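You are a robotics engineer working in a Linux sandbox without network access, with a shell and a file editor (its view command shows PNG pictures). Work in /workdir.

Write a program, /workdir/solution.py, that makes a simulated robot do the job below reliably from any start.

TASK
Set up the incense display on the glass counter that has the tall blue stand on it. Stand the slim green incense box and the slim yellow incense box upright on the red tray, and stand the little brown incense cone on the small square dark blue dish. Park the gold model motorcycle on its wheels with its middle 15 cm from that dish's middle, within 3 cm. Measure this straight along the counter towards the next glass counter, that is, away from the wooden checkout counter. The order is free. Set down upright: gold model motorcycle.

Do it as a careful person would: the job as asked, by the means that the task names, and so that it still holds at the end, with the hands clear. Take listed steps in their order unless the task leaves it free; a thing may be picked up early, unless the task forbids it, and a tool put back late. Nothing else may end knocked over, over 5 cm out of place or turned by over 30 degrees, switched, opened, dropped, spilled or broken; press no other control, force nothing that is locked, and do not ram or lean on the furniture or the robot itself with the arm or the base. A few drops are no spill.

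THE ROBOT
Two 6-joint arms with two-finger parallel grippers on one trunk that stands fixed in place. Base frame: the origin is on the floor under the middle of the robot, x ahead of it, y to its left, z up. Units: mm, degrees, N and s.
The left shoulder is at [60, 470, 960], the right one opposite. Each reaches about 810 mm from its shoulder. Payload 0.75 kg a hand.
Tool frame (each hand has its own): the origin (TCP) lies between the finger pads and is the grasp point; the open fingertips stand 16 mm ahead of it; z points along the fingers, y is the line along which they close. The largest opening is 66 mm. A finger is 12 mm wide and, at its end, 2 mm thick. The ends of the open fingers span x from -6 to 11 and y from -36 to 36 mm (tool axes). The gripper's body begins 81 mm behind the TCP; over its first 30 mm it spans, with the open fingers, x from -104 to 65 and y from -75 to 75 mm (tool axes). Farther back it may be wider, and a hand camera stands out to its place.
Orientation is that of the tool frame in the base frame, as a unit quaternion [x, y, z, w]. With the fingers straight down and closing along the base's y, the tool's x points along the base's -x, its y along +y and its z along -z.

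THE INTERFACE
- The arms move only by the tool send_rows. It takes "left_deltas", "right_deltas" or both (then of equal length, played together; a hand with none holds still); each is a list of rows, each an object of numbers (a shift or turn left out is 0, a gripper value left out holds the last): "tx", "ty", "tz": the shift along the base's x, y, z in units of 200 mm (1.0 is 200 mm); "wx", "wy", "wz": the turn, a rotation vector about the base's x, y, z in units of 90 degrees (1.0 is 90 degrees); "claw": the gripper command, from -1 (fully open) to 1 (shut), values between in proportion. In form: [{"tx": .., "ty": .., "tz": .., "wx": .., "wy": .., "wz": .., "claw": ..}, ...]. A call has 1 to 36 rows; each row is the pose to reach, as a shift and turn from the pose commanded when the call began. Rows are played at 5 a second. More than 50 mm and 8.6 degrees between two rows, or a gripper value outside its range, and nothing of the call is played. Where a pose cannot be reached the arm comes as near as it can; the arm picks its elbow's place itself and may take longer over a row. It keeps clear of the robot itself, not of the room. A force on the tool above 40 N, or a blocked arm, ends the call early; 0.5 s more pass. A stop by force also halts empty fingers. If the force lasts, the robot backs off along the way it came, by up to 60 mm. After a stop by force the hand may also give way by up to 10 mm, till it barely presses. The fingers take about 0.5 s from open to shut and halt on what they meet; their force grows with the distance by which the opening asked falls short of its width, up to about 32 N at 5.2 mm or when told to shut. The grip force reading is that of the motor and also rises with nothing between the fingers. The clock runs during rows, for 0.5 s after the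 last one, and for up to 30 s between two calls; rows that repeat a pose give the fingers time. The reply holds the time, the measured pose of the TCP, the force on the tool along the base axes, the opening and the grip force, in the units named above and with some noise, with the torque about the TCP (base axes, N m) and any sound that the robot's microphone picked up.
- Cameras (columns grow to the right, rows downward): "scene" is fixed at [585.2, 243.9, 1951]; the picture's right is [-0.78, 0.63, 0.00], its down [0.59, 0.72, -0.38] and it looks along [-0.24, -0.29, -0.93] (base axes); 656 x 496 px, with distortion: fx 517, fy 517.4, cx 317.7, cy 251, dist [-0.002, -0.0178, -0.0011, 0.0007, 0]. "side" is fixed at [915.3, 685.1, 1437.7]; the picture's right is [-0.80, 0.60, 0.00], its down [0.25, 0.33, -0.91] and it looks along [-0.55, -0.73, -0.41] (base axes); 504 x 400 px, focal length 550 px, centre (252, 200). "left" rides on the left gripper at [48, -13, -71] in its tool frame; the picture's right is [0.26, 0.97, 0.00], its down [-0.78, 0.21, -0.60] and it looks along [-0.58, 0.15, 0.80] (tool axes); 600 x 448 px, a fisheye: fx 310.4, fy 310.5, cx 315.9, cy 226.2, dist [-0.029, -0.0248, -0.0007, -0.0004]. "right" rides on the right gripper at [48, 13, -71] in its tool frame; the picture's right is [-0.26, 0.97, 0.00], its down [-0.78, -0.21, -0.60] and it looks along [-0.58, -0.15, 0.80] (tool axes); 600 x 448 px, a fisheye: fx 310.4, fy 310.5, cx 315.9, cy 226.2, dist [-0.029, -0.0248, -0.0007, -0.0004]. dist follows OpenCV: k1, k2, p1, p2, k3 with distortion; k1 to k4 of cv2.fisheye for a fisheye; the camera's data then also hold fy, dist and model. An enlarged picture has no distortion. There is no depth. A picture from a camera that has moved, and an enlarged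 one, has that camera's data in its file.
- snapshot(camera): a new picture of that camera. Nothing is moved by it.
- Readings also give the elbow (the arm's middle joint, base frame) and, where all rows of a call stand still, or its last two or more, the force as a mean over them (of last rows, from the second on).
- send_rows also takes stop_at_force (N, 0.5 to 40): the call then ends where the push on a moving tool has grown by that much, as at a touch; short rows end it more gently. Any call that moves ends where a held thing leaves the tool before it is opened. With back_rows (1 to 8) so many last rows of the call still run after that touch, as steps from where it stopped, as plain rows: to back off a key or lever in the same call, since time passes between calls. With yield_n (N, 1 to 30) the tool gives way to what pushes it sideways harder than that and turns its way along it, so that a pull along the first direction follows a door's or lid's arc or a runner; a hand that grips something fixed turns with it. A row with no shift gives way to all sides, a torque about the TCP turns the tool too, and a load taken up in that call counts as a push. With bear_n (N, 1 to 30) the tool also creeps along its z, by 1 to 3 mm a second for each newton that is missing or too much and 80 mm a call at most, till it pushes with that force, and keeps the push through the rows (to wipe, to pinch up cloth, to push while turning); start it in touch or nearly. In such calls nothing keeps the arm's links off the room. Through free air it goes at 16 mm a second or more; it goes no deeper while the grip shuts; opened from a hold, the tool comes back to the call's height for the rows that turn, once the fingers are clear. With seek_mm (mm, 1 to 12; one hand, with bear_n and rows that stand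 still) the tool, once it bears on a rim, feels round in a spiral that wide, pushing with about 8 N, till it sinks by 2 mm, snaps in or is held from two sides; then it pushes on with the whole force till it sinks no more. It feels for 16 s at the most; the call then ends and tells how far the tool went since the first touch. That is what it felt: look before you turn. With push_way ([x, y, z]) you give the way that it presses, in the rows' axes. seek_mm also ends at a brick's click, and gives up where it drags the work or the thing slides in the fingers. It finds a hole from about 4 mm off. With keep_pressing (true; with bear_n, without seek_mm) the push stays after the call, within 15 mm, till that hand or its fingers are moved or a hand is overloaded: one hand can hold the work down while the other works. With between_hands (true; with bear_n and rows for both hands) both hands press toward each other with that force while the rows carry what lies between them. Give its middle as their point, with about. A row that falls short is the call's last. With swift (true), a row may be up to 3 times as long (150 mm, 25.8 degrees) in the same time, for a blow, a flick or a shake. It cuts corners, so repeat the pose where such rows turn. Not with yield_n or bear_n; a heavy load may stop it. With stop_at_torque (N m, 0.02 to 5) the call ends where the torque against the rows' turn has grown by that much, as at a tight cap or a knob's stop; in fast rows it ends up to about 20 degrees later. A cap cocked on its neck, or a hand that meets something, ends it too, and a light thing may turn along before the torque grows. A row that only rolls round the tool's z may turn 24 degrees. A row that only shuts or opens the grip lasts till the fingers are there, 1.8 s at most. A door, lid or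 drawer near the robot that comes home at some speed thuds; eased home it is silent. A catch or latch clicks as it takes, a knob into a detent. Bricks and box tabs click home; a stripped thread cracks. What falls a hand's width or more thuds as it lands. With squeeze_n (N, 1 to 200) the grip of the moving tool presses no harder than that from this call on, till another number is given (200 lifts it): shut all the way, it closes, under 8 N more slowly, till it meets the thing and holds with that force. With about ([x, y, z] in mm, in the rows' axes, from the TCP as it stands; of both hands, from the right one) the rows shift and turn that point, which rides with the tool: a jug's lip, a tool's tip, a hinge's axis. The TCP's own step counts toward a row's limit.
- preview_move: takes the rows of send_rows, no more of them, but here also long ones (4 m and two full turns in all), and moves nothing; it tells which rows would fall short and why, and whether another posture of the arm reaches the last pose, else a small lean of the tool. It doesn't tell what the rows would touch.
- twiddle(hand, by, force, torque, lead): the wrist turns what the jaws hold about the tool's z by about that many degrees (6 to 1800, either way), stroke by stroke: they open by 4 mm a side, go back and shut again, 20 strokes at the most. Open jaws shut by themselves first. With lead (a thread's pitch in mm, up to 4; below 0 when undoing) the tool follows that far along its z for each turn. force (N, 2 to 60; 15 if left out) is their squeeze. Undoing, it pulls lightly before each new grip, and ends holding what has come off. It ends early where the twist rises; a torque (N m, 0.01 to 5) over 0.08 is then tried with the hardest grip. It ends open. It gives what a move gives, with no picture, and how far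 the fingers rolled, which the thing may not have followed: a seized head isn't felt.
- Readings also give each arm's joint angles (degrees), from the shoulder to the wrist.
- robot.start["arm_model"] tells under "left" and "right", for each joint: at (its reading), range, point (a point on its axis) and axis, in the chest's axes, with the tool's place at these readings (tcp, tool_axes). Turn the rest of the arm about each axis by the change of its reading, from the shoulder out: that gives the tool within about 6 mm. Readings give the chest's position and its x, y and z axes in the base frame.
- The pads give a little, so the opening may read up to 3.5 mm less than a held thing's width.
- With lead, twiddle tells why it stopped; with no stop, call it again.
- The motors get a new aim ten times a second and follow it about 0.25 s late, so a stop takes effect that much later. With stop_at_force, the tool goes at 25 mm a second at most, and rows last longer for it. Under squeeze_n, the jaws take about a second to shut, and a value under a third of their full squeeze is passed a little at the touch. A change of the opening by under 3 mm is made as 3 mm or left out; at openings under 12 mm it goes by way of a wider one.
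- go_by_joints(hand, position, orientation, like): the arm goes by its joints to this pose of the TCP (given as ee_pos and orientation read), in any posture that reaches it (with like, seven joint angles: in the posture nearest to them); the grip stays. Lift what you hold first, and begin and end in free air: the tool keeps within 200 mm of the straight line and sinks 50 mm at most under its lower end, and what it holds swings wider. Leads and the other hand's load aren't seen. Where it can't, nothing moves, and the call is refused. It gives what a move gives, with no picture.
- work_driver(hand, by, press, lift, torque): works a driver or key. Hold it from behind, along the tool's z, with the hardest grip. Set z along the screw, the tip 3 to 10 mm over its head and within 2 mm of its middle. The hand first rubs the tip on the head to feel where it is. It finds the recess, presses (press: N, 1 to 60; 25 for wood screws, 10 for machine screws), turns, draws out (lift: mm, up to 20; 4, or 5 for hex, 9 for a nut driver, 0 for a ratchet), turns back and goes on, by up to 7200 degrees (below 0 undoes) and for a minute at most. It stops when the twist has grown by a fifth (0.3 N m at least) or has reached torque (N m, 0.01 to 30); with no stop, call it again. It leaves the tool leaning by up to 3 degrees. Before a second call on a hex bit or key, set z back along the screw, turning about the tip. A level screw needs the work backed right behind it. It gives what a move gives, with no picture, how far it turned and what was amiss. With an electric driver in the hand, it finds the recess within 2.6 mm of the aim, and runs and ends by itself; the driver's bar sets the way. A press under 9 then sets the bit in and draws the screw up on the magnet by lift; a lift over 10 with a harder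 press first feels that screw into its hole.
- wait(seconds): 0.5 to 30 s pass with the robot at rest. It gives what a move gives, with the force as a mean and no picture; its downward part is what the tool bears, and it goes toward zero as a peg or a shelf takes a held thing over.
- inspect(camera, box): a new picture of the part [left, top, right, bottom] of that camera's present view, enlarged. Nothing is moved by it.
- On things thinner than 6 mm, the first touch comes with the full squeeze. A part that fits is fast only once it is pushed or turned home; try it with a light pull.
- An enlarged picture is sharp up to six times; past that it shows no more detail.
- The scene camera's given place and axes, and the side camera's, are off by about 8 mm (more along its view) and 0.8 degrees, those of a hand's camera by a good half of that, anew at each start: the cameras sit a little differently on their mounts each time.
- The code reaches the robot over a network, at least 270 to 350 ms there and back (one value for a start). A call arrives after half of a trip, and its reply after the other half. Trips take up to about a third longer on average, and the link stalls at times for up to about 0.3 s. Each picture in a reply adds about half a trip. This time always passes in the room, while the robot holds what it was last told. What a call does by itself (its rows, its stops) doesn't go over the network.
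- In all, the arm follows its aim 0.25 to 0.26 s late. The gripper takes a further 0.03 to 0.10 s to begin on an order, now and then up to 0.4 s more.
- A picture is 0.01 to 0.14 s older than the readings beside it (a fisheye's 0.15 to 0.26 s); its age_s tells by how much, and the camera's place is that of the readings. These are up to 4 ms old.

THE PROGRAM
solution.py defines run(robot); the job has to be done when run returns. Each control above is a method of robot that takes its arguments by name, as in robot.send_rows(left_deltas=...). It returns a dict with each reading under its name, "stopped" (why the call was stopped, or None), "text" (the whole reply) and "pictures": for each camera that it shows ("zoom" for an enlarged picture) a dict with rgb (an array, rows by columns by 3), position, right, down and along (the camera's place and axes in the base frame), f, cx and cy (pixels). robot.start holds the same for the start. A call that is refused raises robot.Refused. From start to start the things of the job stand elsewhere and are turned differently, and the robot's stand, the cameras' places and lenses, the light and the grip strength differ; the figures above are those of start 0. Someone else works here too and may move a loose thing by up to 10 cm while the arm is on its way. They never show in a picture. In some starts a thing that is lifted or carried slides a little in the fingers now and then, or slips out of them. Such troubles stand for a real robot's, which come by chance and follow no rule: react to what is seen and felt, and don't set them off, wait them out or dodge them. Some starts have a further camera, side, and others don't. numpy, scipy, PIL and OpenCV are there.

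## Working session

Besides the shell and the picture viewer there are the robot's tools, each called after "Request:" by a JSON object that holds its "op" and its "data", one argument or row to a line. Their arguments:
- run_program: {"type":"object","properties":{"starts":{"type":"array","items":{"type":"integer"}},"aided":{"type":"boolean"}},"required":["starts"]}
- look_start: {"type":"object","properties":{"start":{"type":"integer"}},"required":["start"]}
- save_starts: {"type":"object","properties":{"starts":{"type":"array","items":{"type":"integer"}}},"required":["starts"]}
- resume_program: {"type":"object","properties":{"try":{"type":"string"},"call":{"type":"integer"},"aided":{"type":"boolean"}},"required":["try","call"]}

Start 0 reads:
time_s: 0.0
left_ee_pos: [311.2, 170.3, 1135.0]
left_orientation: [0.001, 1.0, 0.005, -0.004]
left_wrist_force: [-0.7, -0.3, 0.4]
left_ft_torque: [-0.04, 0.0, 0.01]
left_grip_width: 66.0
left_grasp_force: 0.1
left_joint angles: [50.0, 9.2, 0.0, 63.7, 0.0, 107.9, 49.9]
left_elbow: [129.0, 387.9, 1246.8]
right_ee_pos: [279.9, -77.0, 1133.5]
right_orientation: [0.0, 1.0, -0.007, -0.003]
right_wrist_force: [1.2, 1.9, 1.3]
right_ft_torque: [-0.06, 0.1, 0.02]
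right_grip_width: 66.0
right_grasp_force: 0.2
right_joint angles: [60.8, 25.3, 0.0, 39.5, 0.0, 116.1, 60.7]
right_elbow: [149.1, -311.2, 1206.0]
chest position: [-0.1, -0.0, 959.9]
chest axes: [[1.0, -0.0004, 0.0], [0.0004, 1.0, 0.0], [0.0, 0.0, 1.0]]
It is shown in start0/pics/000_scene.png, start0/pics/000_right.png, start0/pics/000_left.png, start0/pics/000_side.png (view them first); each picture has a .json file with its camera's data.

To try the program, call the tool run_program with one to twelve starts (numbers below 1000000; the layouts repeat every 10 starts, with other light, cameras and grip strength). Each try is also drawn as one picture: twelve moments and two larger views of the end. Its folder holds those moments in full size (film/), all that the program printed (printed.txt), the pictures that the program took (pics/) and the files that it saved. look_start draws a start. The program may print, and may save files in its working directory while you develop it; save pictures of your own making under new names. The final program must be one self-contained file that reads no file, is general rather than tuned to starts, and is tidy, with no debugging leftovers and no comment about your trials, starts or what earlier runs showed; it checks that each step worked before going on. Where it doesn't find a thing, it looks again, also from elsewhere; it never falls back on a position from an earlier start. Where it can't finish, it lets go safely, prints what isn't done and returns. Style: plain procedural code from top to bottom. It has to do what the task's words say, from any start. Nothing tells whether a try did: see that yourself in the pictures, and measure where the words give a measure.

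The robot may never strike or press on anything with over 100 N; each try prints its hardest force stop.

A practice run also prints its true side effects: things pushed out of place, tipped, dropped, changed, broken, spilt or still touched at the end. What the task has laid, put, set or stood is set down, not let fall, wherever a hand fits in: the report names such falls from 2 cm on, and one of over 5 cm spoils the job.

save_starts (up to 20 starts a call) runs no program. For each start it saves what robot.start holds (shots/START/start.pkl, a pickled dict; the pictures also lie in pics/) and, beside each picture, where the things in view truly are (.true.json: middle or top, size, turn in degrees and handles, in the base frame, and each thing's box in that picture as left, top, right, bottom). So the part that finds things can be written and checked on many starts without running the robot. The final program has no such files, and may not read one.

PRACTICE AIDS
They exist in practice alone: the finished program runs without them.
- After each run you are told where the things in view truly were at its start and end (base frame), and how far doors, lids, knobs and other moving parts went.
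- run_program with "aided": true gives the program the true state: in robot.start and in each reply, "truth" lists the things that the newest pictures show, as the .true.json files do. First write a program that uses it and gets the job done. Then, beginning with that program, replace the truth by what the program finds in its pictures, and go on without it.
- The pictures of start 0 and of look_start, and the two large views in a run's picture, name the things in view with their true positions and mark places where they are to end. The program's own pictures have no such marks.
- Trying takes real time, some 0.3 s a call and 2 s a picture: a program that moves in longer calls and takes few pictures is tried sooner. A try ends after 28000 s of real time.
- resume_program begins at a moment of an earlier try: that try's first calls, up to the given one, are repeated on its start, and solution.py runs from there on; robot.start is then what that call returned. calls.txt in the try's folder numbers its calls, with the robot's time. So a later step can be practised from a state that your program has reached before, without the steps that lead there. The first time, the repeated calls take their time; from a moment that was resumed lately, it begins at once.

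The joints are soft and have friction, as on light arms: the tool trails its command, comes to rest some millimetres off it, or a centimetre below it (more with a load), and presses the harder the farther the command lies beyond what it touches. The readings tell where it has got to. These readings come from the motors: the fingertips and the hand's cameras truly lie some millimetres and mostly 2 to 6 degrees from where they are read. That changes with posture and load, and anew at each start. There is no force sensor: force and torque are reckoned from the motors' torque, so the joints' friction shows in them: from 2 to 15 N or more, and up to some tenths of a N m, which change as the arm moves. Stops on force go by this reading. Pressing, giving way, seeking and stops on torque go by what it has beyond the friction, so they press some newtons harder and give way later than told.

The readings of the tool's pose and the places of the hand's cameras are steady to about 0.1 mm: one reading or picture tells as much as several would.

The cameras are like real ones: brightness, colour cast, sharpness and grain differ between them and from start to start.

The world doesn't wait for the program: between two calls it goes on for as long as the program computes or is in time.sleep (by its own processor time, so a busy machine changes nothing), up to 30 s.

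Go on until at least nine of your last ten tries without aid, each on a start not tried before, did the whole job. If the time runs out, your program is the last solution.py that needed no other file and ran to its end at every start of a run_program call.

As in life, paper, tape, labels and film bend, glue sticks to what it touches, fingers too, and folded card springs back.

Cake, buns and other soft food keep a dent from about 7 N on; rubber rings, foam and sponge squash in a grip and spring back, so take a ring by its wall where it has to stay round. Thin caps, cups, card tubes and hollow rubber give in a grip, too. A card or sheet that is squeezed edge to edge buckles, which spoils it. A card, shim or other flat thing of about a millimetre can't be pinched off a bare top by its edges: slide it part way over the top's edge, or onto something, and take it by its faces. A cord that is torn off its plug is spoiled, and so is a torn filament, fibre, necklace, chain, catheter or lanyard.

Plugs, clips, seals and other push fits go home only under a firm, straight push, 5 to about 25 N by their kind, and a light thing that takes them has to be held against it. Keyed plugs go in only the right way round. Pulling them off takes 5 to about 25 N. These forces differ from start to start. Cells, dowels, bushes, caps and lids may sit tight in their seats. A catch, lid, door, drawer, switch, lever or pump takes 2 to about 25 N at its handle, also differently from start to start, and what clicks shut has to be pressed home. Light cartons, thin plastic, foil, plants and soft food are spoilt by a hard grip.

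```bash
cd /workdir; ls -laR . | head -50; cat start0/pics/*.json; nproc; free -g; python3 -c "import cv2, numpy, scipy; print(cv2.__version__, numpy.__version__, scipy.__version__)"; pip list 2>/dev/null
```

```text
.:
total 16
drwxr-xr-x  4 agent agent 4096 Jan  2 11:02 .
drwxr-xr-x 22 root  root  4096 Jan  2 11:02 ..
drwxr-xr-x  2 agent agent 4096 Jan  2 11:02 pics
drwxr-xr-x  3 agent agent 4096 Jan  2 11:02 start0

./pics:
total 8
drwxr-xr-x 2 agent agent 4096 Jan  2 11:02 .
drwxr-xr-x 4 agent agent 4096 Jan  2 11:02 ..

./start0:
total 12
drwxr-xr-x 3 agent agent 4096 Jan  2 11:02 .
drwxr-xr-x 4 agent agent 4096 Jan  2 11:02 ..
drwxr-xr-x 2 agent agent 4096 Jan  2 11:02 pics

./start0/pics:
total 1732
drwxr-xr-x 2 agent agent   4096 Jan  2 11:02 .
drwxr-xr-x 3 agent agent   4096 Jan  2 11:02 ..
-rw-r--r-- 1 agent agent    273 Jan  1  1970 000_left.json
-rw-r--r-- 1 agent agent 438675 Jan  1  1970 000_left.png
-rw-r--r-- 1 agent agent    275 Jan  1  1970 000_right.json
-rw-r--r-- 1 agent agent 374695 Jan  1  1970 000_right.png
-rw-r--r-- 1 agent agent    275 Jan  1  1970 000_scene.json
-rw-r--r-- 1 agent agent 584217 Jan  1  1970 000_scene.png
-rw-r--r-- 1 agent agent    195 Jan  1  1970 000_side.json
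-rw-r--r-- 1 agent agent 341636 Jan  1  1970 000_side.png
{"position": [263.1, 155.9, 1206.0], "right": [-0.2538, 0.9672, 0.0118], "down": [0.7806, 0.1976, 0.593], "along": [0.5712, 0.1596, -0.8051], "f": 310.4, "cx": 315.9, "cy": 226.2, "fy": 310.5, "dist": [-0.029, -0.0248, -0.0007, -0.0004], "model": "fisheye", "age_s": 0.182}{"position": [232.7, -62.1, 1204.4], "right": [0.2573, 0.9662, -0.0146], "down": [0.7792, -0.1985, 0.5946], "along": [0.5716, -0.1643, -0.804], "f": 310.4, "cx": 315.9, "cy": 226.2, "fy": 310.5, "dist": [-0.029, -0.0248, -0.0007, -0.0004], "model": "fisheye", "age_s": 0.203}{"position": [585.2, 243.9, 1951.0], "right": [-0.7756, 0.6313, 0.0], "down": [0.5851, 0.7188, -0.3755], "along": [-0.2371, -0.2912, -0.9268], "f": 517.0, "cx": 317.7, "cy": 251.0, "fy": 517.4, "dist": [-0.002, -0.0178, -0.0011, 0.0007, 0], "model": "radial", "age_s": 0.039}{"position": [915.3, 685.1, 1437.7], "right": [-0.7983, 0.6023, 0.0], "down": [0.2477, 0.3283, -0.9115], "along": [-0.549, -0.7276, -0.4113], "f": 549.5, "cx": 252.0, "cy": 200.0, "age_s": 0.082}2
               total        used        free      shared  buff/cache   available
Mem:               3           0           3           0           0           3
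Swap:              0           0           0
4.12.0 2.3.5 1.16.1
```

View /workdir/start0/pics/000_scene.png

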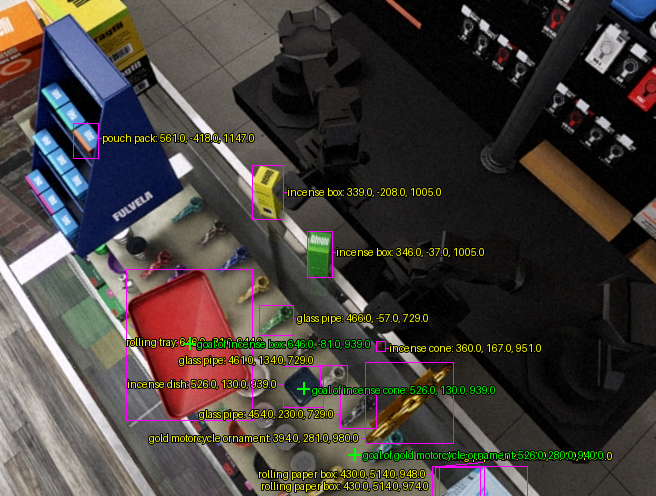

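View /workdir/start0/pics/000_right.png

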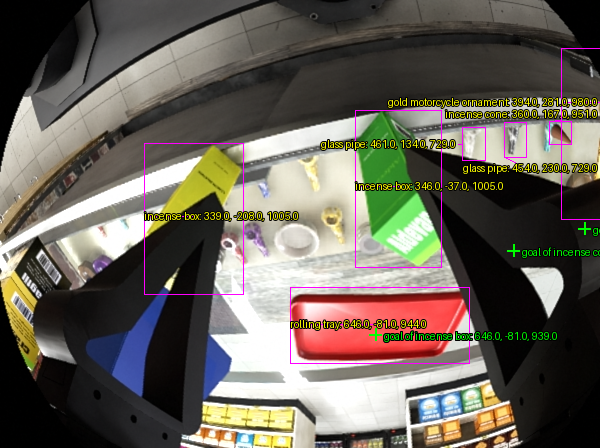

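View /workdir/start0/pics/000_left.png

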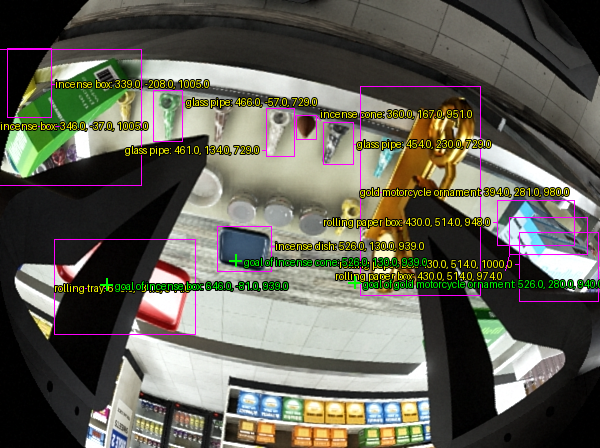

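View /workdir/start0/pics/000_side.png

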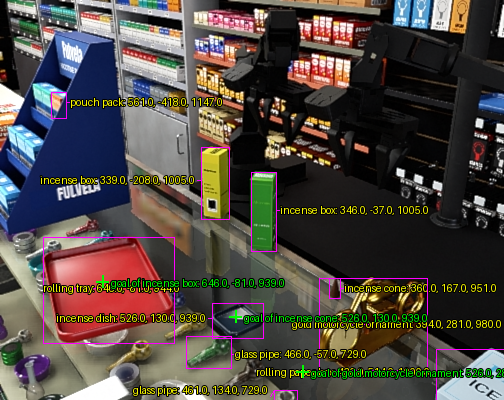

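Request:
{"op": "save_starts", "data": {
  "starts": [0,1,2,3,4,5,6,7,8,9,10,11,12,13,14,15,16,17,18,19]
}}

```text
shots/0: start.pkl, pics/000_scene.true.json, pics/000_right.true.json, pics/000_left.true.json, pics/000_side.true.json
shots/1: start.pkl, pics/000_scene.true.json, pics/000_right.true.json, pics/000_left.true.json, pics/000_side.true.json
shots/2: start.pkl, pics/000_scene.true.json, pics/000_right.true.json, pics/000_left.true.json, pics/000_side.true.json
shots/3: start.pkl, pics/000_scene.true.json, pics/000_right.true.json, pics/000_left.true.json, pics/000_side.true.json
shots/4: start.pkl, pics/000_scene.true.json, pics/000_right.true.json, pics/000_left.true.json, pics/000_side.true.json
shots/5: start.pkl, pics/000_scene.true.json, pics/000_right.true.json, pics/000_left.true.json, pics/000_side.true.json
shots/6: start.pkl, pics/000_scene.true.json, pics/000_right.true.json, pics/000_left.true.json, pics/000_side.true.json
shots/7: start.pkl, pics/000_scene.true.json, pics/000_right.true.json, pics/000_left.true.json, pics/000_side.true.json
shots/8: start.pkl, pics/000_scene.true.json, pics/000_right.true.json, pics/000_left.true.json, pics/000_side.true.json
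shots/9: start.pkl, pics/000_scene.true.json, pics/000_right.true.json, pics/000_left.true.json, pics/000_side.true.json
shots/10: start.pkl, pics/000_scene.true.json, pics/000_right.true.json, pics/000_left.true.json, pics/000_side.true.json
shots/11: start.pkl, pics/000_scene.true.json, pics/000_right.true.json, pics/000_left.true.json, pics/000_side.true.json
shots/12: start.pkl, pics/000_scene.true.json, pics/000_right.true.json, pics/000_left.true.json, pics/000_side.true.json
shots/13: start.pkl, pics/000_scene.true.json, pics/000_right.true.json, pics/000_left.true.json, pics/000_side.true.json
shots/14: start.pkl, pics/000_scene.true.json, pics/000_right.true.json, pics/000_left.true.json, pics/000_side.true.json
shots/15: start.pkl, pics/000_scene.true.json, pics/000_right.true.json, pics/000_left.true.json, pics/000_side.true.json
shots/16: start.pkl, pics/000_scene.true.json, pics/000_right.true.json, pics/000_left.true.json, pics/000_side.true.json
shots/17: start.pkl, pics/000_scene.true.json, pics/000_right.true.json, pics/000_left.true.json, pics/000_side.true.json
shots/18: start.pkl, pics/000_scene.true.json, pics/000_right.true.json, pics/000_left.true.json, pics/000_side.true.json
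shots/19: start.pkl, pics/000_scene.true.json, pics/000_right.true.json, pics/000_left.true.json, pics/000_side.true.json
```

```bash
cd /workdir; python3 -c "
import json,glob,pickle
import numpy as np
for s in range(20):
    th={}
    for f in sorted(glob.glob(f'shots/{s}/pics/*.true.json')):
        for t in json.load(open(f))['things']:
            key=(t['name'],tuple(t.get('centre',t.get('top'))),'centre' in t)
            th[key]=t
    d=pickle.load(open(f'shots/{s}/start.pkl','rb'))
    print('== start',s,[k for k in d if isinstance(d[k],dict)], d['left_ee_pos'],d['right_ee_pos'],d['chest position'], d['scene']['position'], d['side']['position'] if 'side' in d else None)
    for k,t in sorted(th.items()):
        if any(w in k[0] for w in ['incense','motor','tray','top']):
            if 'top' in t and 'glass' not in k[0]: continue
            print('   ',t['name'],t.get('centre',t.get('top')),t['size'],t['yaw'],t.get('tilt'))
    print('    others',sorted(set(k[0] for k in th)))
"
```

```text
Traceback (most recent call last):
  File "<string>", line 11, in <module>
    print('== start',s,[k for k in d if isinstance(d[k],dict)], d['left_ee_pos'],d['right_ee_pos'],d['chest position'], d['scene']['position'], d['side']['position'] if 'side' in d else None)
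                                                                                                                        ~^^^^^^^^^
KeyError: 'scene'
```

```bash
cd /workdir; mkdir -p v; python3 -c "
import cv2,numpy as np
for a in range(0,20,4):
    ims=[cv2.imread(f'shots/{s}/pics/000_scene.png') for s in range(a,a+4)]
    print([i.shape for i in ims])
    ims=[cv2.copyMakeBorder(i,0,max(0,520-i.shape[0]),0,max(0,700-i.shape[1]),cv2.BORDER_CONSTANT) for i in ims]
    cv2.imwrite(f'v/scene{a}.png',np.vstack([np.hstack(ims[:2]),np.hstack(ims[2:])]))
"
```

```text
[(496, 656, 3), (496, 656, 3), (496, 656, 3), (496, 656, 3)]
[(496, 656, 3), (496, 656, 3), (496, 656, 3), (496, 656, 3)]
[(496, 656, 3), (496, 656, 3), (496, 656, 3), (496, 656, 3)]
[(496, 656, 3), (496, 656, 3), (496, 656, 3), (496, 656, 3)]
[(496, 656, 3), (496, 656, 3), (496, 656, 3), (496, 656, 3)]
```

```bash
cd /workdir; python3 -c "
import json,glob,pickle
import numpy as np
for s in range(20):
    th={}
    for f in sorted(glob.glob(f'shots/{s}/pics/*.true.json')):
        for t in json.load(open(f))['things']:
            key=(t['name'],tuple(t.get('centre',t.get('top'))),'centre' in t)
            th[key]=t
    d=pickle.load(open(f'shots/{s}/start.pkl','rb'))
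    p=d['pictures']
    print('== start',s, d['left_ee_pos'],d['right_ee_pos'],d['chest position'], p['scene']['position'], p['side']['position'] if 'side' in p else None)
    for k,t in sorted(th.items()):
        if any(w in k[0] for w in ['incense','motor','tray','top']):
            if 'top' in t and 'glass' not in k[0]: continue
            print('   ',t['name'],t.get('centre',t.get('top')),t['size'],t['yaw'],t.get('tilt'))
    if s<10: print('    others',[(k[0],k[1]) for k in sorted(th) if not any(w in k[0] for w in ['incense','motor','tray','top']) and k[1][2]>900])
"
```

```text
== start 0 [311.2, 170.3, 1135.0] [279.9, -77.0, 1133.5] [-0.1, -0.0, 959.9] [ 585.2  243.9 1951. ] [ 915.3  685.1 1437.7]
    far case glass top [595.0, -185.0, 935.0] [1690.0, 510.0] 90.0 None
    gold motorcycle ornament [394.0, 281.0, 980.0] [180.0, 40.0, 90.0] 180.0 0
    incense box [339.0, -208.0, 1005.0] [40.0, 40.0, 140.0] 29.0 0
    incense box [346.0, -37.0, 1005.0] [40.0, 40.0, 140.0] 131.0 0
    incense cone [360.0, 167.0, 951.0] [18.0, 18.0, 32.0] 28.0 0
    incense dish [526.0, 130.0, 939.0] [60.0, 60.0, 9.0] 180.0 0
    rolling tray [646.0, -81.0, 944.0] [260.0, 170.0, 18.0] 77.0 0
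    others [('pouch pack', (561.0, -418.0, 1147.0)), ('rolling paper box', (430.0, 514.0, 948.0)), ('rolling paper box', (430.0, 514.0, 974.0)), ('rolling paper box', (430.0, 514.0, 1000.0))]
== start 1 [309.3, 173.6, 1135.6] [268.6, -110.5, 1134.0] [0.0, 0.0, 960.2] [ 455.6 -268.  1868.3] [ 928.2  511.7 1421.1]
    far case glass top [595.0, -85.0, 935.0] [1690.0, 510.0] 90.0 None
    gold motorcycle ornament [384.0, 212.0, 980.0] [180.0, 40.0, 90.0] -180.0 0
    incense box [365.0, -213.0, 1005.0] [40.0, 40.0, 140.0] 30.0 0
    incense box [434.0, -40.0, 1005.0] [40.0, 40.0, 140.0] 162.0 0
    incense cone [378.0, -42.0, 951.0] [18.0, 18.0, 32.0] -11.0 0
    incense dish [467.0, 86.0, 939.0] [60.0, 60.0, 9.0] -180.0 0
    rolling tray [576.0, -97.0, 944.0] [260.0, 170.0, 18.0] 87.0 0
    others [('blue counter display', (590.0, -370.0, 1110.0)), ('pouch pack', (561.0, -318.0, 1147.0)), ('rolling paper box', (430.0, 474.0, 948.0)), ('rolling paper box', (430.0, 474.0, 974.0)), ('rolling paper box', (430.0, 474.0, 1000.0))]
== start 2 [279.0, 218.8, 1135.8] [283.6, -63.2, 1134.8] [-0.1, 0.0, 960.0] [ 622.1   64.7 1914.7] [1028.8  495.1 1407.1]
    far case glass top [545.0, -235.0, 935.0] [1690.0, 510.0] 90.0 None
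    gold motorcycle ornament [370.0, 261.0, 980.0] [180.0, 40.0, 90.0] 180.0 0
    incense box [370.0, 27.0, 1005.0] [40.0, 40.0, 140.0] -16.0 0
    incense box [393.0, -203.0, 1005.0] [40.0, 40.0, 140.0] -11.0 0
    incense cone [295.0, 151.0, 951.0] [18.0, 18.0, 32.0] 107.0 0
    incense dish [547.0, 150.0, 939.0] [60.0, 60.0, 9.0] 180.0 0
    rolling tray [615.0, -82.0, 944.0] [260.0, 170.0, 18.0] -128.0 0
    others [('rolling paper box', (380.0, 515.0, 948.0)), ('rolling paper box', (380.0, 515.0, 974.0)), ('rolling paper box', (380.0, 515.0, 1000.0))]
== start 3 [289.3, 204.5, 1165.7] [300.0, -470.5, 1157.8] [0.1, -0.1, 959.8] [ 638.6  -94.5 1979.8] [ 504.8 1113.6 1448.8]
    far case glass top [595.0, -185.0, 935.0] [1690.0, 510.0] 90.0 None
    gold motorcycle ornament [446.0, 305.0, 980.0] [180.0, 40.0, 90.0] -180.0 0
    incense box [364.0, 40.0, 1005.0] [40.0, 40.0, 140.0] 27.0 0
    incense box [384.0, -152.0, 1005.0] [40.0, 40.0, 140.0] 59.0 0
    incense cone [553.0, 90.0, 951.0] [18.0, 18.0, 32.0] 152.0 0
    others [('blue counter display', (590.0, -470.0, 1110.0)), ('cone carton', (410.0, -750.0, 992.0)), ('cone carton', (410.0, -750.0, 1107.0)), ('pouch pack', (561.0, -534.0, 1147.0)), ('pouch pack', (561.0, -418.0, 1147.0)), ('pouch pack', (562.0, -476.0, 1147.0)), ('pouch pack', (627.0, -476.0, 1062.0)), ('pouch pack', (627.0, -418.0, 1062.0)), ('pouch pack', (629.0, -534.0, 1062.0))]
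== start 4 [301.0, 187.0, 1135.3] [292.6, -411.3, 1157.0] [-0.2, -0.1, 959.9] [ 416.5 -255.2 1951.5] [ 887.   584.6 1407.5]
    far case glass top [545.0, -35.0, 935.0] [1690.0, 510.0] 90.0 None
    gold motorcycle ornament [442.0, 292.0, 980.0] [180.0, 40.0, 90.0] -180.0 0
    incense box [313.0, -125.0, 1005.0] [40.0, 40.0, 140.0] -14.0 0
    incense box [323.0, 43.0, 1005.0] [40.0, 40.0, 140.0] 176.0 0
    incense cone [386.0, 162.0, 951.0] [18.0, 18.0, 32.0] -93.0 0
    incense dish [549.0, 164.0, 939.0] [60.0, 60.0, 9.0] -180.0 0
    others [('blue counter display', (540.0, -320.0, 1110.0)), ('cone carton', (360.0, -600.0, 992.0)), ('cone carton', (360.0, -600.0, 1107.0)), ('pouch pack', (511.0, -384.0, 1147.0)), ('pouch pack', (511.0, -268.0, 1147.0)), ('pouch pack', (512.0, -326.0, 1147.0)), ('pouch pack', (577.0, -326.0, 1062.0)), ('pouch pack', (579.0, -384.0, 1062.0))]
== start 5 [266.0, 115.9, 1135.4] [261.9, -123.9, 1135.3] [-0.1, -0.1, 959.9] [ 630.1  212.8 1886.7] [1219.1   22.6 1313.8]
    far case glass top [595.0, -185.0, 935.0] [1690.0, 510.0] 90.0 None
    gold motorcycle ornament [439.0, 228.0, 980.0] [180.0, 40.0, 90.0] -180.0 0
    incense box [392.0, -198.0, 1005.0] [40.0, 40.0, 140.0] -4.0 0
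    incense box [400.0, -283.0, 1005.0] [40.0, 40.0, 140.0] -180.0 0
    incense cone [371.0, 13.0, 951.0] [18.0, 18.0, 32.0] 180.0 0
    incense dish [455.0, 147.0, 939.0] [60.0, 60.0, 9.0] -180.0 0
    rolling tray [596.0, -91.0, 944.0] [260.0, 170.0, 18.0] 80.0 0
    others [('blue counter display', (590.0, -470.0, 1110.0)), ('pouch pack', (561.0, -418.0, 1147.0)), ('rolling paper box', (430.0, 479.0, 948.0)), ('rolling paper box', (430.0, 479.0, 974.0)), ('rolling paper box', (430.0, 479.0, 1000.0))]
== start 6 [300.3, 470.2, 1157.9] [293.8, -199.1, 1134.6] [0.1, -0.1, 960.0] [ 416.   -34.3 2037. ] [1204.8 -560.3 1302.7]
    far case glass top [545.0, -335.0, 935.0] [1690.0, 510.0] 90.0 None
    gold motorcycle ornament [567.0, 113.0, 980.0] [180.0, 40.0, 90.0] -180.0 0
    incense box [412.0, -374.0, 1005.0] [40.0, 40.0, 140.0] -42.0 0
    incense box [494.0, -264.0, 1005.0] [40.0, 40.0, 140.0] -84.0 0
    incense cone [517.0, -23.0, 951.0] [18.0, 18.0, 32.0] 72.0 0
    incense dish [510.0, -102.0, 939.0] [60.0, 60.0, 9.0] -180.0 0
    others [('glass taster', (568.0, 658.0, 1034.0)), ('glass taster', (573.0, 632.0, 1034.0)), ('glass taster', (577.0, 605.0, 1034.0)), ('glass taster', (582.0, 579.0, 1034.0)), ('glass taster', (612.0, 584.0, 1034.0)), ('lighter carton', (400.0, 700.0, 1065.0)), ('rolling paper box', (531.0, 280.0, 974.0)), ('rolling paper box', (531.0, 280.0, 1000.0))]
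== start 7 [292.8, 200.2, 1160.8] [284.0, -58.3, 1134.3] [0.2, -0.0, 959.9] [ 545.6 -152.8 1897.7] [1144.1  290.  1260.6]
    far case glass top [545.0, -135.0, 935.0] [1690.0, 510.0] 90.0 None
    gold motorcycle ornament [338.0, 230.0, 980.0] [180.0, 40.0, 90.0] -180.0 0
    incense box [298.0, -49.0, 1005.0] [40.0, 40.0, 140.0] -97.0 0
    incense box [423.0, -231.0, 1005.0] [40.0, 40.0, 140.0] -28.0 0
    incense cone [289.0, 144.0, 951.0] [18.0, 18.0, 32.0] -52.0 0
    incense dish [599.0, 152.0, 939.0] [60.0, 60.0, 9.0] -180.0 0
    rolling tray [633.0, -75.0, 944.0] [260.0, 170.0, 18.0] -92.0 0
    others [('blue counter display', (540.0, -420.0, 1110.0)), ('pouch pack', (511.0, -368.0, 1147.0)), ('rolling paper box', (380.0, 528.0, 948.0)), ('rolling paper box', (380.0, 528.0, 974.0)), ('rolling paper box', (380.0, 528.0, 1000.0))]
== start 8 [289.4, 204.7, 1135.7] [285.3, -55.3, 1133.8] [-0.0, -0.1, 960.0] [ 392.9  -28.  2002. ] [1180.9  365.8 1423.7]
    far case glass top [545.0, -135.0, 935.0] [1690.0, 510.0] 90.0 None
    gold motorcycle ornament [406.0, 397.0, 980.0] [180.0, 40.0, 90.0] 180.0 0
    incense box [293.0, 67.0, 1005.0] [40.0, 40.0, 140.0] 58.0 0
    incense box [369.0, -225.0, 1005.0] [40.0, 40.0, 140.0] 158.0 0
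    incense cone [350.0, 242.0, 951.0] [18.0, 18.0, 32.0] -144.0 0
    incense dish [549.0, 151.0, 939.0] [60.0, 60.0, 9.0] 180.0 0
    rolling tray [548.0, -79.0, 944.0] [260.0, 170.0, 18.0] -121.0 0
    others [('blue counter display', (540.0, -420.0, 1110.0)), ('rolling paper box', (380.0, 554.0, 948.0)), ('rolling paper box', (380.0, 554.0, 974.0)), ('rolling paper box', (380.0, 554.0, 1000.0))]
== start 9 [295.8, 195.9, 1163.4] [281.3, -75.2, 1134.3] [0.1, 0.2, 959.8] [ 456.6  132.6 1949.2] [ 802.9  762.8 1359.2]
    far case glass top [545.0, -135.0, 935.0] [1690.0, 510.0] 90.0 None
    gold motorcycle ornament [431.0, 317.0, 980.0] [180.0, 40.0, 90.0] -180.0 0
    incense box [424.0, -80.0, 1005.0] [40.0, 40.0, 140.0] 12.0 0
    incense box [465.0, -256.0, 1005.0] [40.0, 40.0, 140.0] -27.0 0
    incense cone [391.0, 105.0, 951.0] [18.0, 18.0, 32.0] -57.0 0
    incense dish [553.0, 132.0, 939.0] [60.0, 60.0, 9.0] -180.0 0
    others [('blue counter display', (540.0, -420.0, 1110.0)), ('pouch pack', (511.0, -368.0, 1147.0)), ('pouch pack', (512.0, -426.0, 1147.0)), ('pouch pack', (577.0, -368.0, 1062.0)), ('rolling paper box', (483.0, 480.0, 948.0)), ('rolling paper box', (483.0, 480.0, 974.0)), ('rolling paper box', (483.0, 480.0, 1000.0))]
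== start 10 [294.0, 198.4, 1135.3] [282.4, -67.6, 1133.5] [-0.1, 0.0, 960.1] [7.1250e+02 3.0000e-01 1.9435e+03] [1036.  -586.  1268.7]
    far case glass top [595.0, -185.0, 935.0] [1690.0, 510.0] 90.0 None
    gold motorcycle ornament [394.0, 281.0, 980.0] [180.0, 40.0, 90.0] -180.0 0
    incense box [339.0, -208.0, 1005.0] [40.0, 40.0, 140.0] 29.0 0
    incense box [346.0, -37.0, 1005.0] [40.0, 40.0, 140.0] 131.0 0
    incense cone [360.0, 167.0, 951.0] [18.0, 18.0, 32.0] 28.0 0
    incense dish [526.0, 130.0, 939.0] [60.0, 60.0, 9.0] -180.0 0
    rolling tray [646.0, -81.0, 944.0] [260.0, 170.0, 18.0] 77.0 0
== start 11 [307.3, 177.2, 1135.6] [271.4, -103.8, 1134.1] [-0.2, -0.0, 960.0] [ 315.6 -100.  1906.7] [ 692.9  685.6 1402.4]
    far case glass top [595.0, -85.0, 935.0] [1690.0, 510.0] 90.0 None
    gold motorcycle ornament [384.0, 212.0, 980.0] [180.0, 40.0, 90.0] 180.0 0
    incense box [365.0, -213.0, 1005.0] [40.0, 40.0, 140.0] 30.0 0
    incense box [434.0, -40.0, 1005.0] [40.0, 40.0, 140.0] 162.0 0
    incense cone [378.0, -42.0, 951.0] [18.0, 18.0, 32.0] -11.0 0
    incense dish [467.0, 86.0, 939.0] [60.0, 60.0, 9.0] 180.0 0
    rolling tray [576.0, -97.0, 944.0] [260.0, 170.0, 18.0] 86.0 0
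== start 12 [281.3, 216.0, 1135.6] [285.4, -54.7, 1135.9] [-0.0, -0.1, 959.9] [ 437.7 -183.  1916.7] [1016.3 -518.9 1256.2]
    far case glass top [545.0, -235.0, 935.0] [1690.0, 510.0] 90.0 None
    gold motorcycle ornament [370.0, 261.0, 980.0] [180.0, 40.0, 90.0] 180.0 0
    incense box [370.0, 27.0, 1005.0] [40.0, 40.0, 140.0] -16.0 0
    incense box [393.0, -203.0, 1005.0] [40.0, 40.0, 140.0] -11.0 0
    incense cone [295.0, 151.0, 951.0] [18.0, 18.0, 32.0] 107.0 0
    incense dish [547.0, 150.0, 939.0] [60.0, 60.0, 9.0] 180.0 0
    rolling tray [615.0, -82.0, 944.0] [260.0, 170.0, 18.0] -128.0 0
== start 13 [299.6, 189.5, 1162.5] [283.6, -63.9, 1134.8] [0.1, 0.1, 959.8] [ 626.9  188.6 1959.3] [1223.5  361.2 1460.4]
    far case glass top [595.0, -185.0, 935.0] [1690.0, 510.0] 90.0 None
    gold motorcycle ornament [446.0, 305.0, 980.0] [180.0, 40.0, 90.0] 180.0 0
    incense box [364.0, 40.0, 1005.0] [40.0, 40.0, 140.0] 27.0 0
    incense box [384.0, -152.0, 1005.0] [40.0, 40.0, 140.0] 59.0 0
    incense cone [553.0, 90.0, 951.0] [18.0, 18.0, 32.0] 152.0 0
    incense dish [636.0, 131.0, 939.0] [60.0, 60.0, 9.0] 180.0 0
== start 14 [297.8, 192.2, 1135.5] [292.6, -411.3, 1157.1] [-0.1, -0.1, 960.1] [ 342.6   94.4 1965. ] [ 725.8  699.7 1372.4]
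    far case glass top [545.0, -35.0, 935.0] [1690.0, 510.0] 90.0 None
    gold motorcycle ornament [442.0, 292.0, 980.0] [180.0, 40.0, 90.0] -180.0 0
    incense box [313.0, -125.0, 1005.0] [40.0, 40.0, 140.0] -14.0 0
    incense box [323.0, 43.0, 1005.0] [40.0, 40.0, 140.0] 176.0 0
    incense cone [386.0, 162.0, 951.0] [18.0, 18.0, 32.0] -93.0 0
    incense dish [549.0, 164.0, 939.0] [60.0, 60.0, 9.0] -180.0 0
== start 15 [280.4, 75.3, 1135.1] [308.9, -172.8, 1135.2] [-0.3, 0.1, 959.9] [ 257.9   14.  1929.5] [1031.3 -460.4 1417.4]
    far case glass top [595.0, -185.0, 935.0] [1690.0, 510.0] 90.0 None
    gold motorcycle ornament [439.0, 228.0, 980.0] [180.0, 40.0, 90.0] -180.0 0
    incense box [392.0, -198.0, 1005.0] [40.0, 40.0, 140.0] -4.0 0
    incense box [400.0, -283.0, 1005.0] [40.0, 40.0, 140.0] -180.0 0
    incense cone [371.0, 13.0, 951.0] [18.0, 18.0, 32.0] 180.0 0
    incense dish [455.0, 147.0, 939.0] [60.0, 60.0, 9.0] -180.0 0
    rolling tray [596.0, -91.0, 944.0] [260.0, 170.0, 18.0] 80.0 0
== start 16 [285.1, 59.1, 1135.0] [287.1, -208.6, 1135.5] [-0.0, -0.1, 959.9] [ 319.  -340.5 1898.9] [ 806.2  585.2 1427.8]
    far case glass top [545.0, -335.0, 935.0] [1690.0, 510.0] 90.0 None
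    gold motorcycle ornament [567.0, 113.0, 980.0] [180.0, 40.0, 90.0] -180.0 0
    incense box [412.0, -374.0, 1005.0] [40.0, 40.0, 140.0] -42.0 0
    incense box [494.0, -264.0, 1005.0] [40.0, 40.0, 140.0] -84.0 0
    incense cone [517.0, -23.0, 951.0] [18.0, 18.0, 32.0] 72.0 0
    incense dish [510.0, -102.0, 939.0] [60.0, 60.0, 9.0] -180.0 0
== start 17 [257.5, 135.0, 1135.4] [274.2, -96.5, 1134.9] [0.1, -0.2, 960.0] [ 632.2   19.4 1893.9] [1082.9 -375.2 1274.8]
    far case glass top [545.0, -135.0, 935.0] [1690.0, 510.0] 90.0 None
    gold motorcycle ornament [338.0, 230.0, 980.0] [180.0, 40.0, 90.0] 180.0 0
    incense box [298.0, -49.0, 1005.0] [40.0, 40.0, 140.0] -97.0 0
    incense box [423.0, -231.0, 1005.0] [40.0, 40.0, 140.0] -28.0 0
    incense cone [289.0, 144.0, 951.0] [18.0, 18.0, 32.0] -52.0 0
    incense dish [599.0, 152.0, 939.0] [60.0, 60.0, 9.0] 180.0 0
    rolling tray [633.0, -75.0, 944.0] [260.0, 170.0, 18.0] -92.0 0
== start 18 [283.7, 212.6, 1135.8] [293.2, -411.3, 1156.9] [-0.2, -0.1, 960.1] [ 638.5 -107.1 1940.7] [ 709.6  763.9 1402.7]
    far case glass top [545.0, -135.0, 935.0] [1690.0, 510.0] 90.0 None
    gold motorcycle ornament [406.0, 397.0, 980.0] [180.0, 40.0, 90.0] -180.0 0
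    incense box [293.0, 67.0, 1005.0] [40.0, 40.0, 140.0] 58.0 0
    incense box [369.0, -225.0, 1005.0] [40.0, 40.0, 140.0] 158.0 0
    incense cone [350.0, 242.0, 951.0] [18.0, 18.0, 32.0] -144.0 0
    incense dish [549.0, 151.0, 939.0] [60.0, 60.0, 9.0] -180.0 0
== start 19 [258.7, 132.8, 1135.2] [280.8, -74.1, 1134.4] [-0.1, -0.1, 960.1] [ 559.8 -302.8 1883.3] [ 504.2  808.9 1431. ]
    far case glass top [545.0, -135.0, 935.0] [1690.0, 510.0] 90.0 None
    gold motorcycle ornament [431.0, 317.0, 980.0] [180.0, 40.0, 90.0] 180.0 0
    incense box [424.0, -80.0, 1005.0] [40.0, 40.0, 140.0] 11.0 0
    incense box [465.0, -256.0, 1005.0] [40.0, 40.0, 140.0] -27.0 0
    incense cone [391.0, 105.0, 951.0] [18.0, 18.0, 32.0] -58.0 0
    incense dish [553.0, 132.0, 939.0] [60.0, 60.0, 9.0] 180.0 0
```

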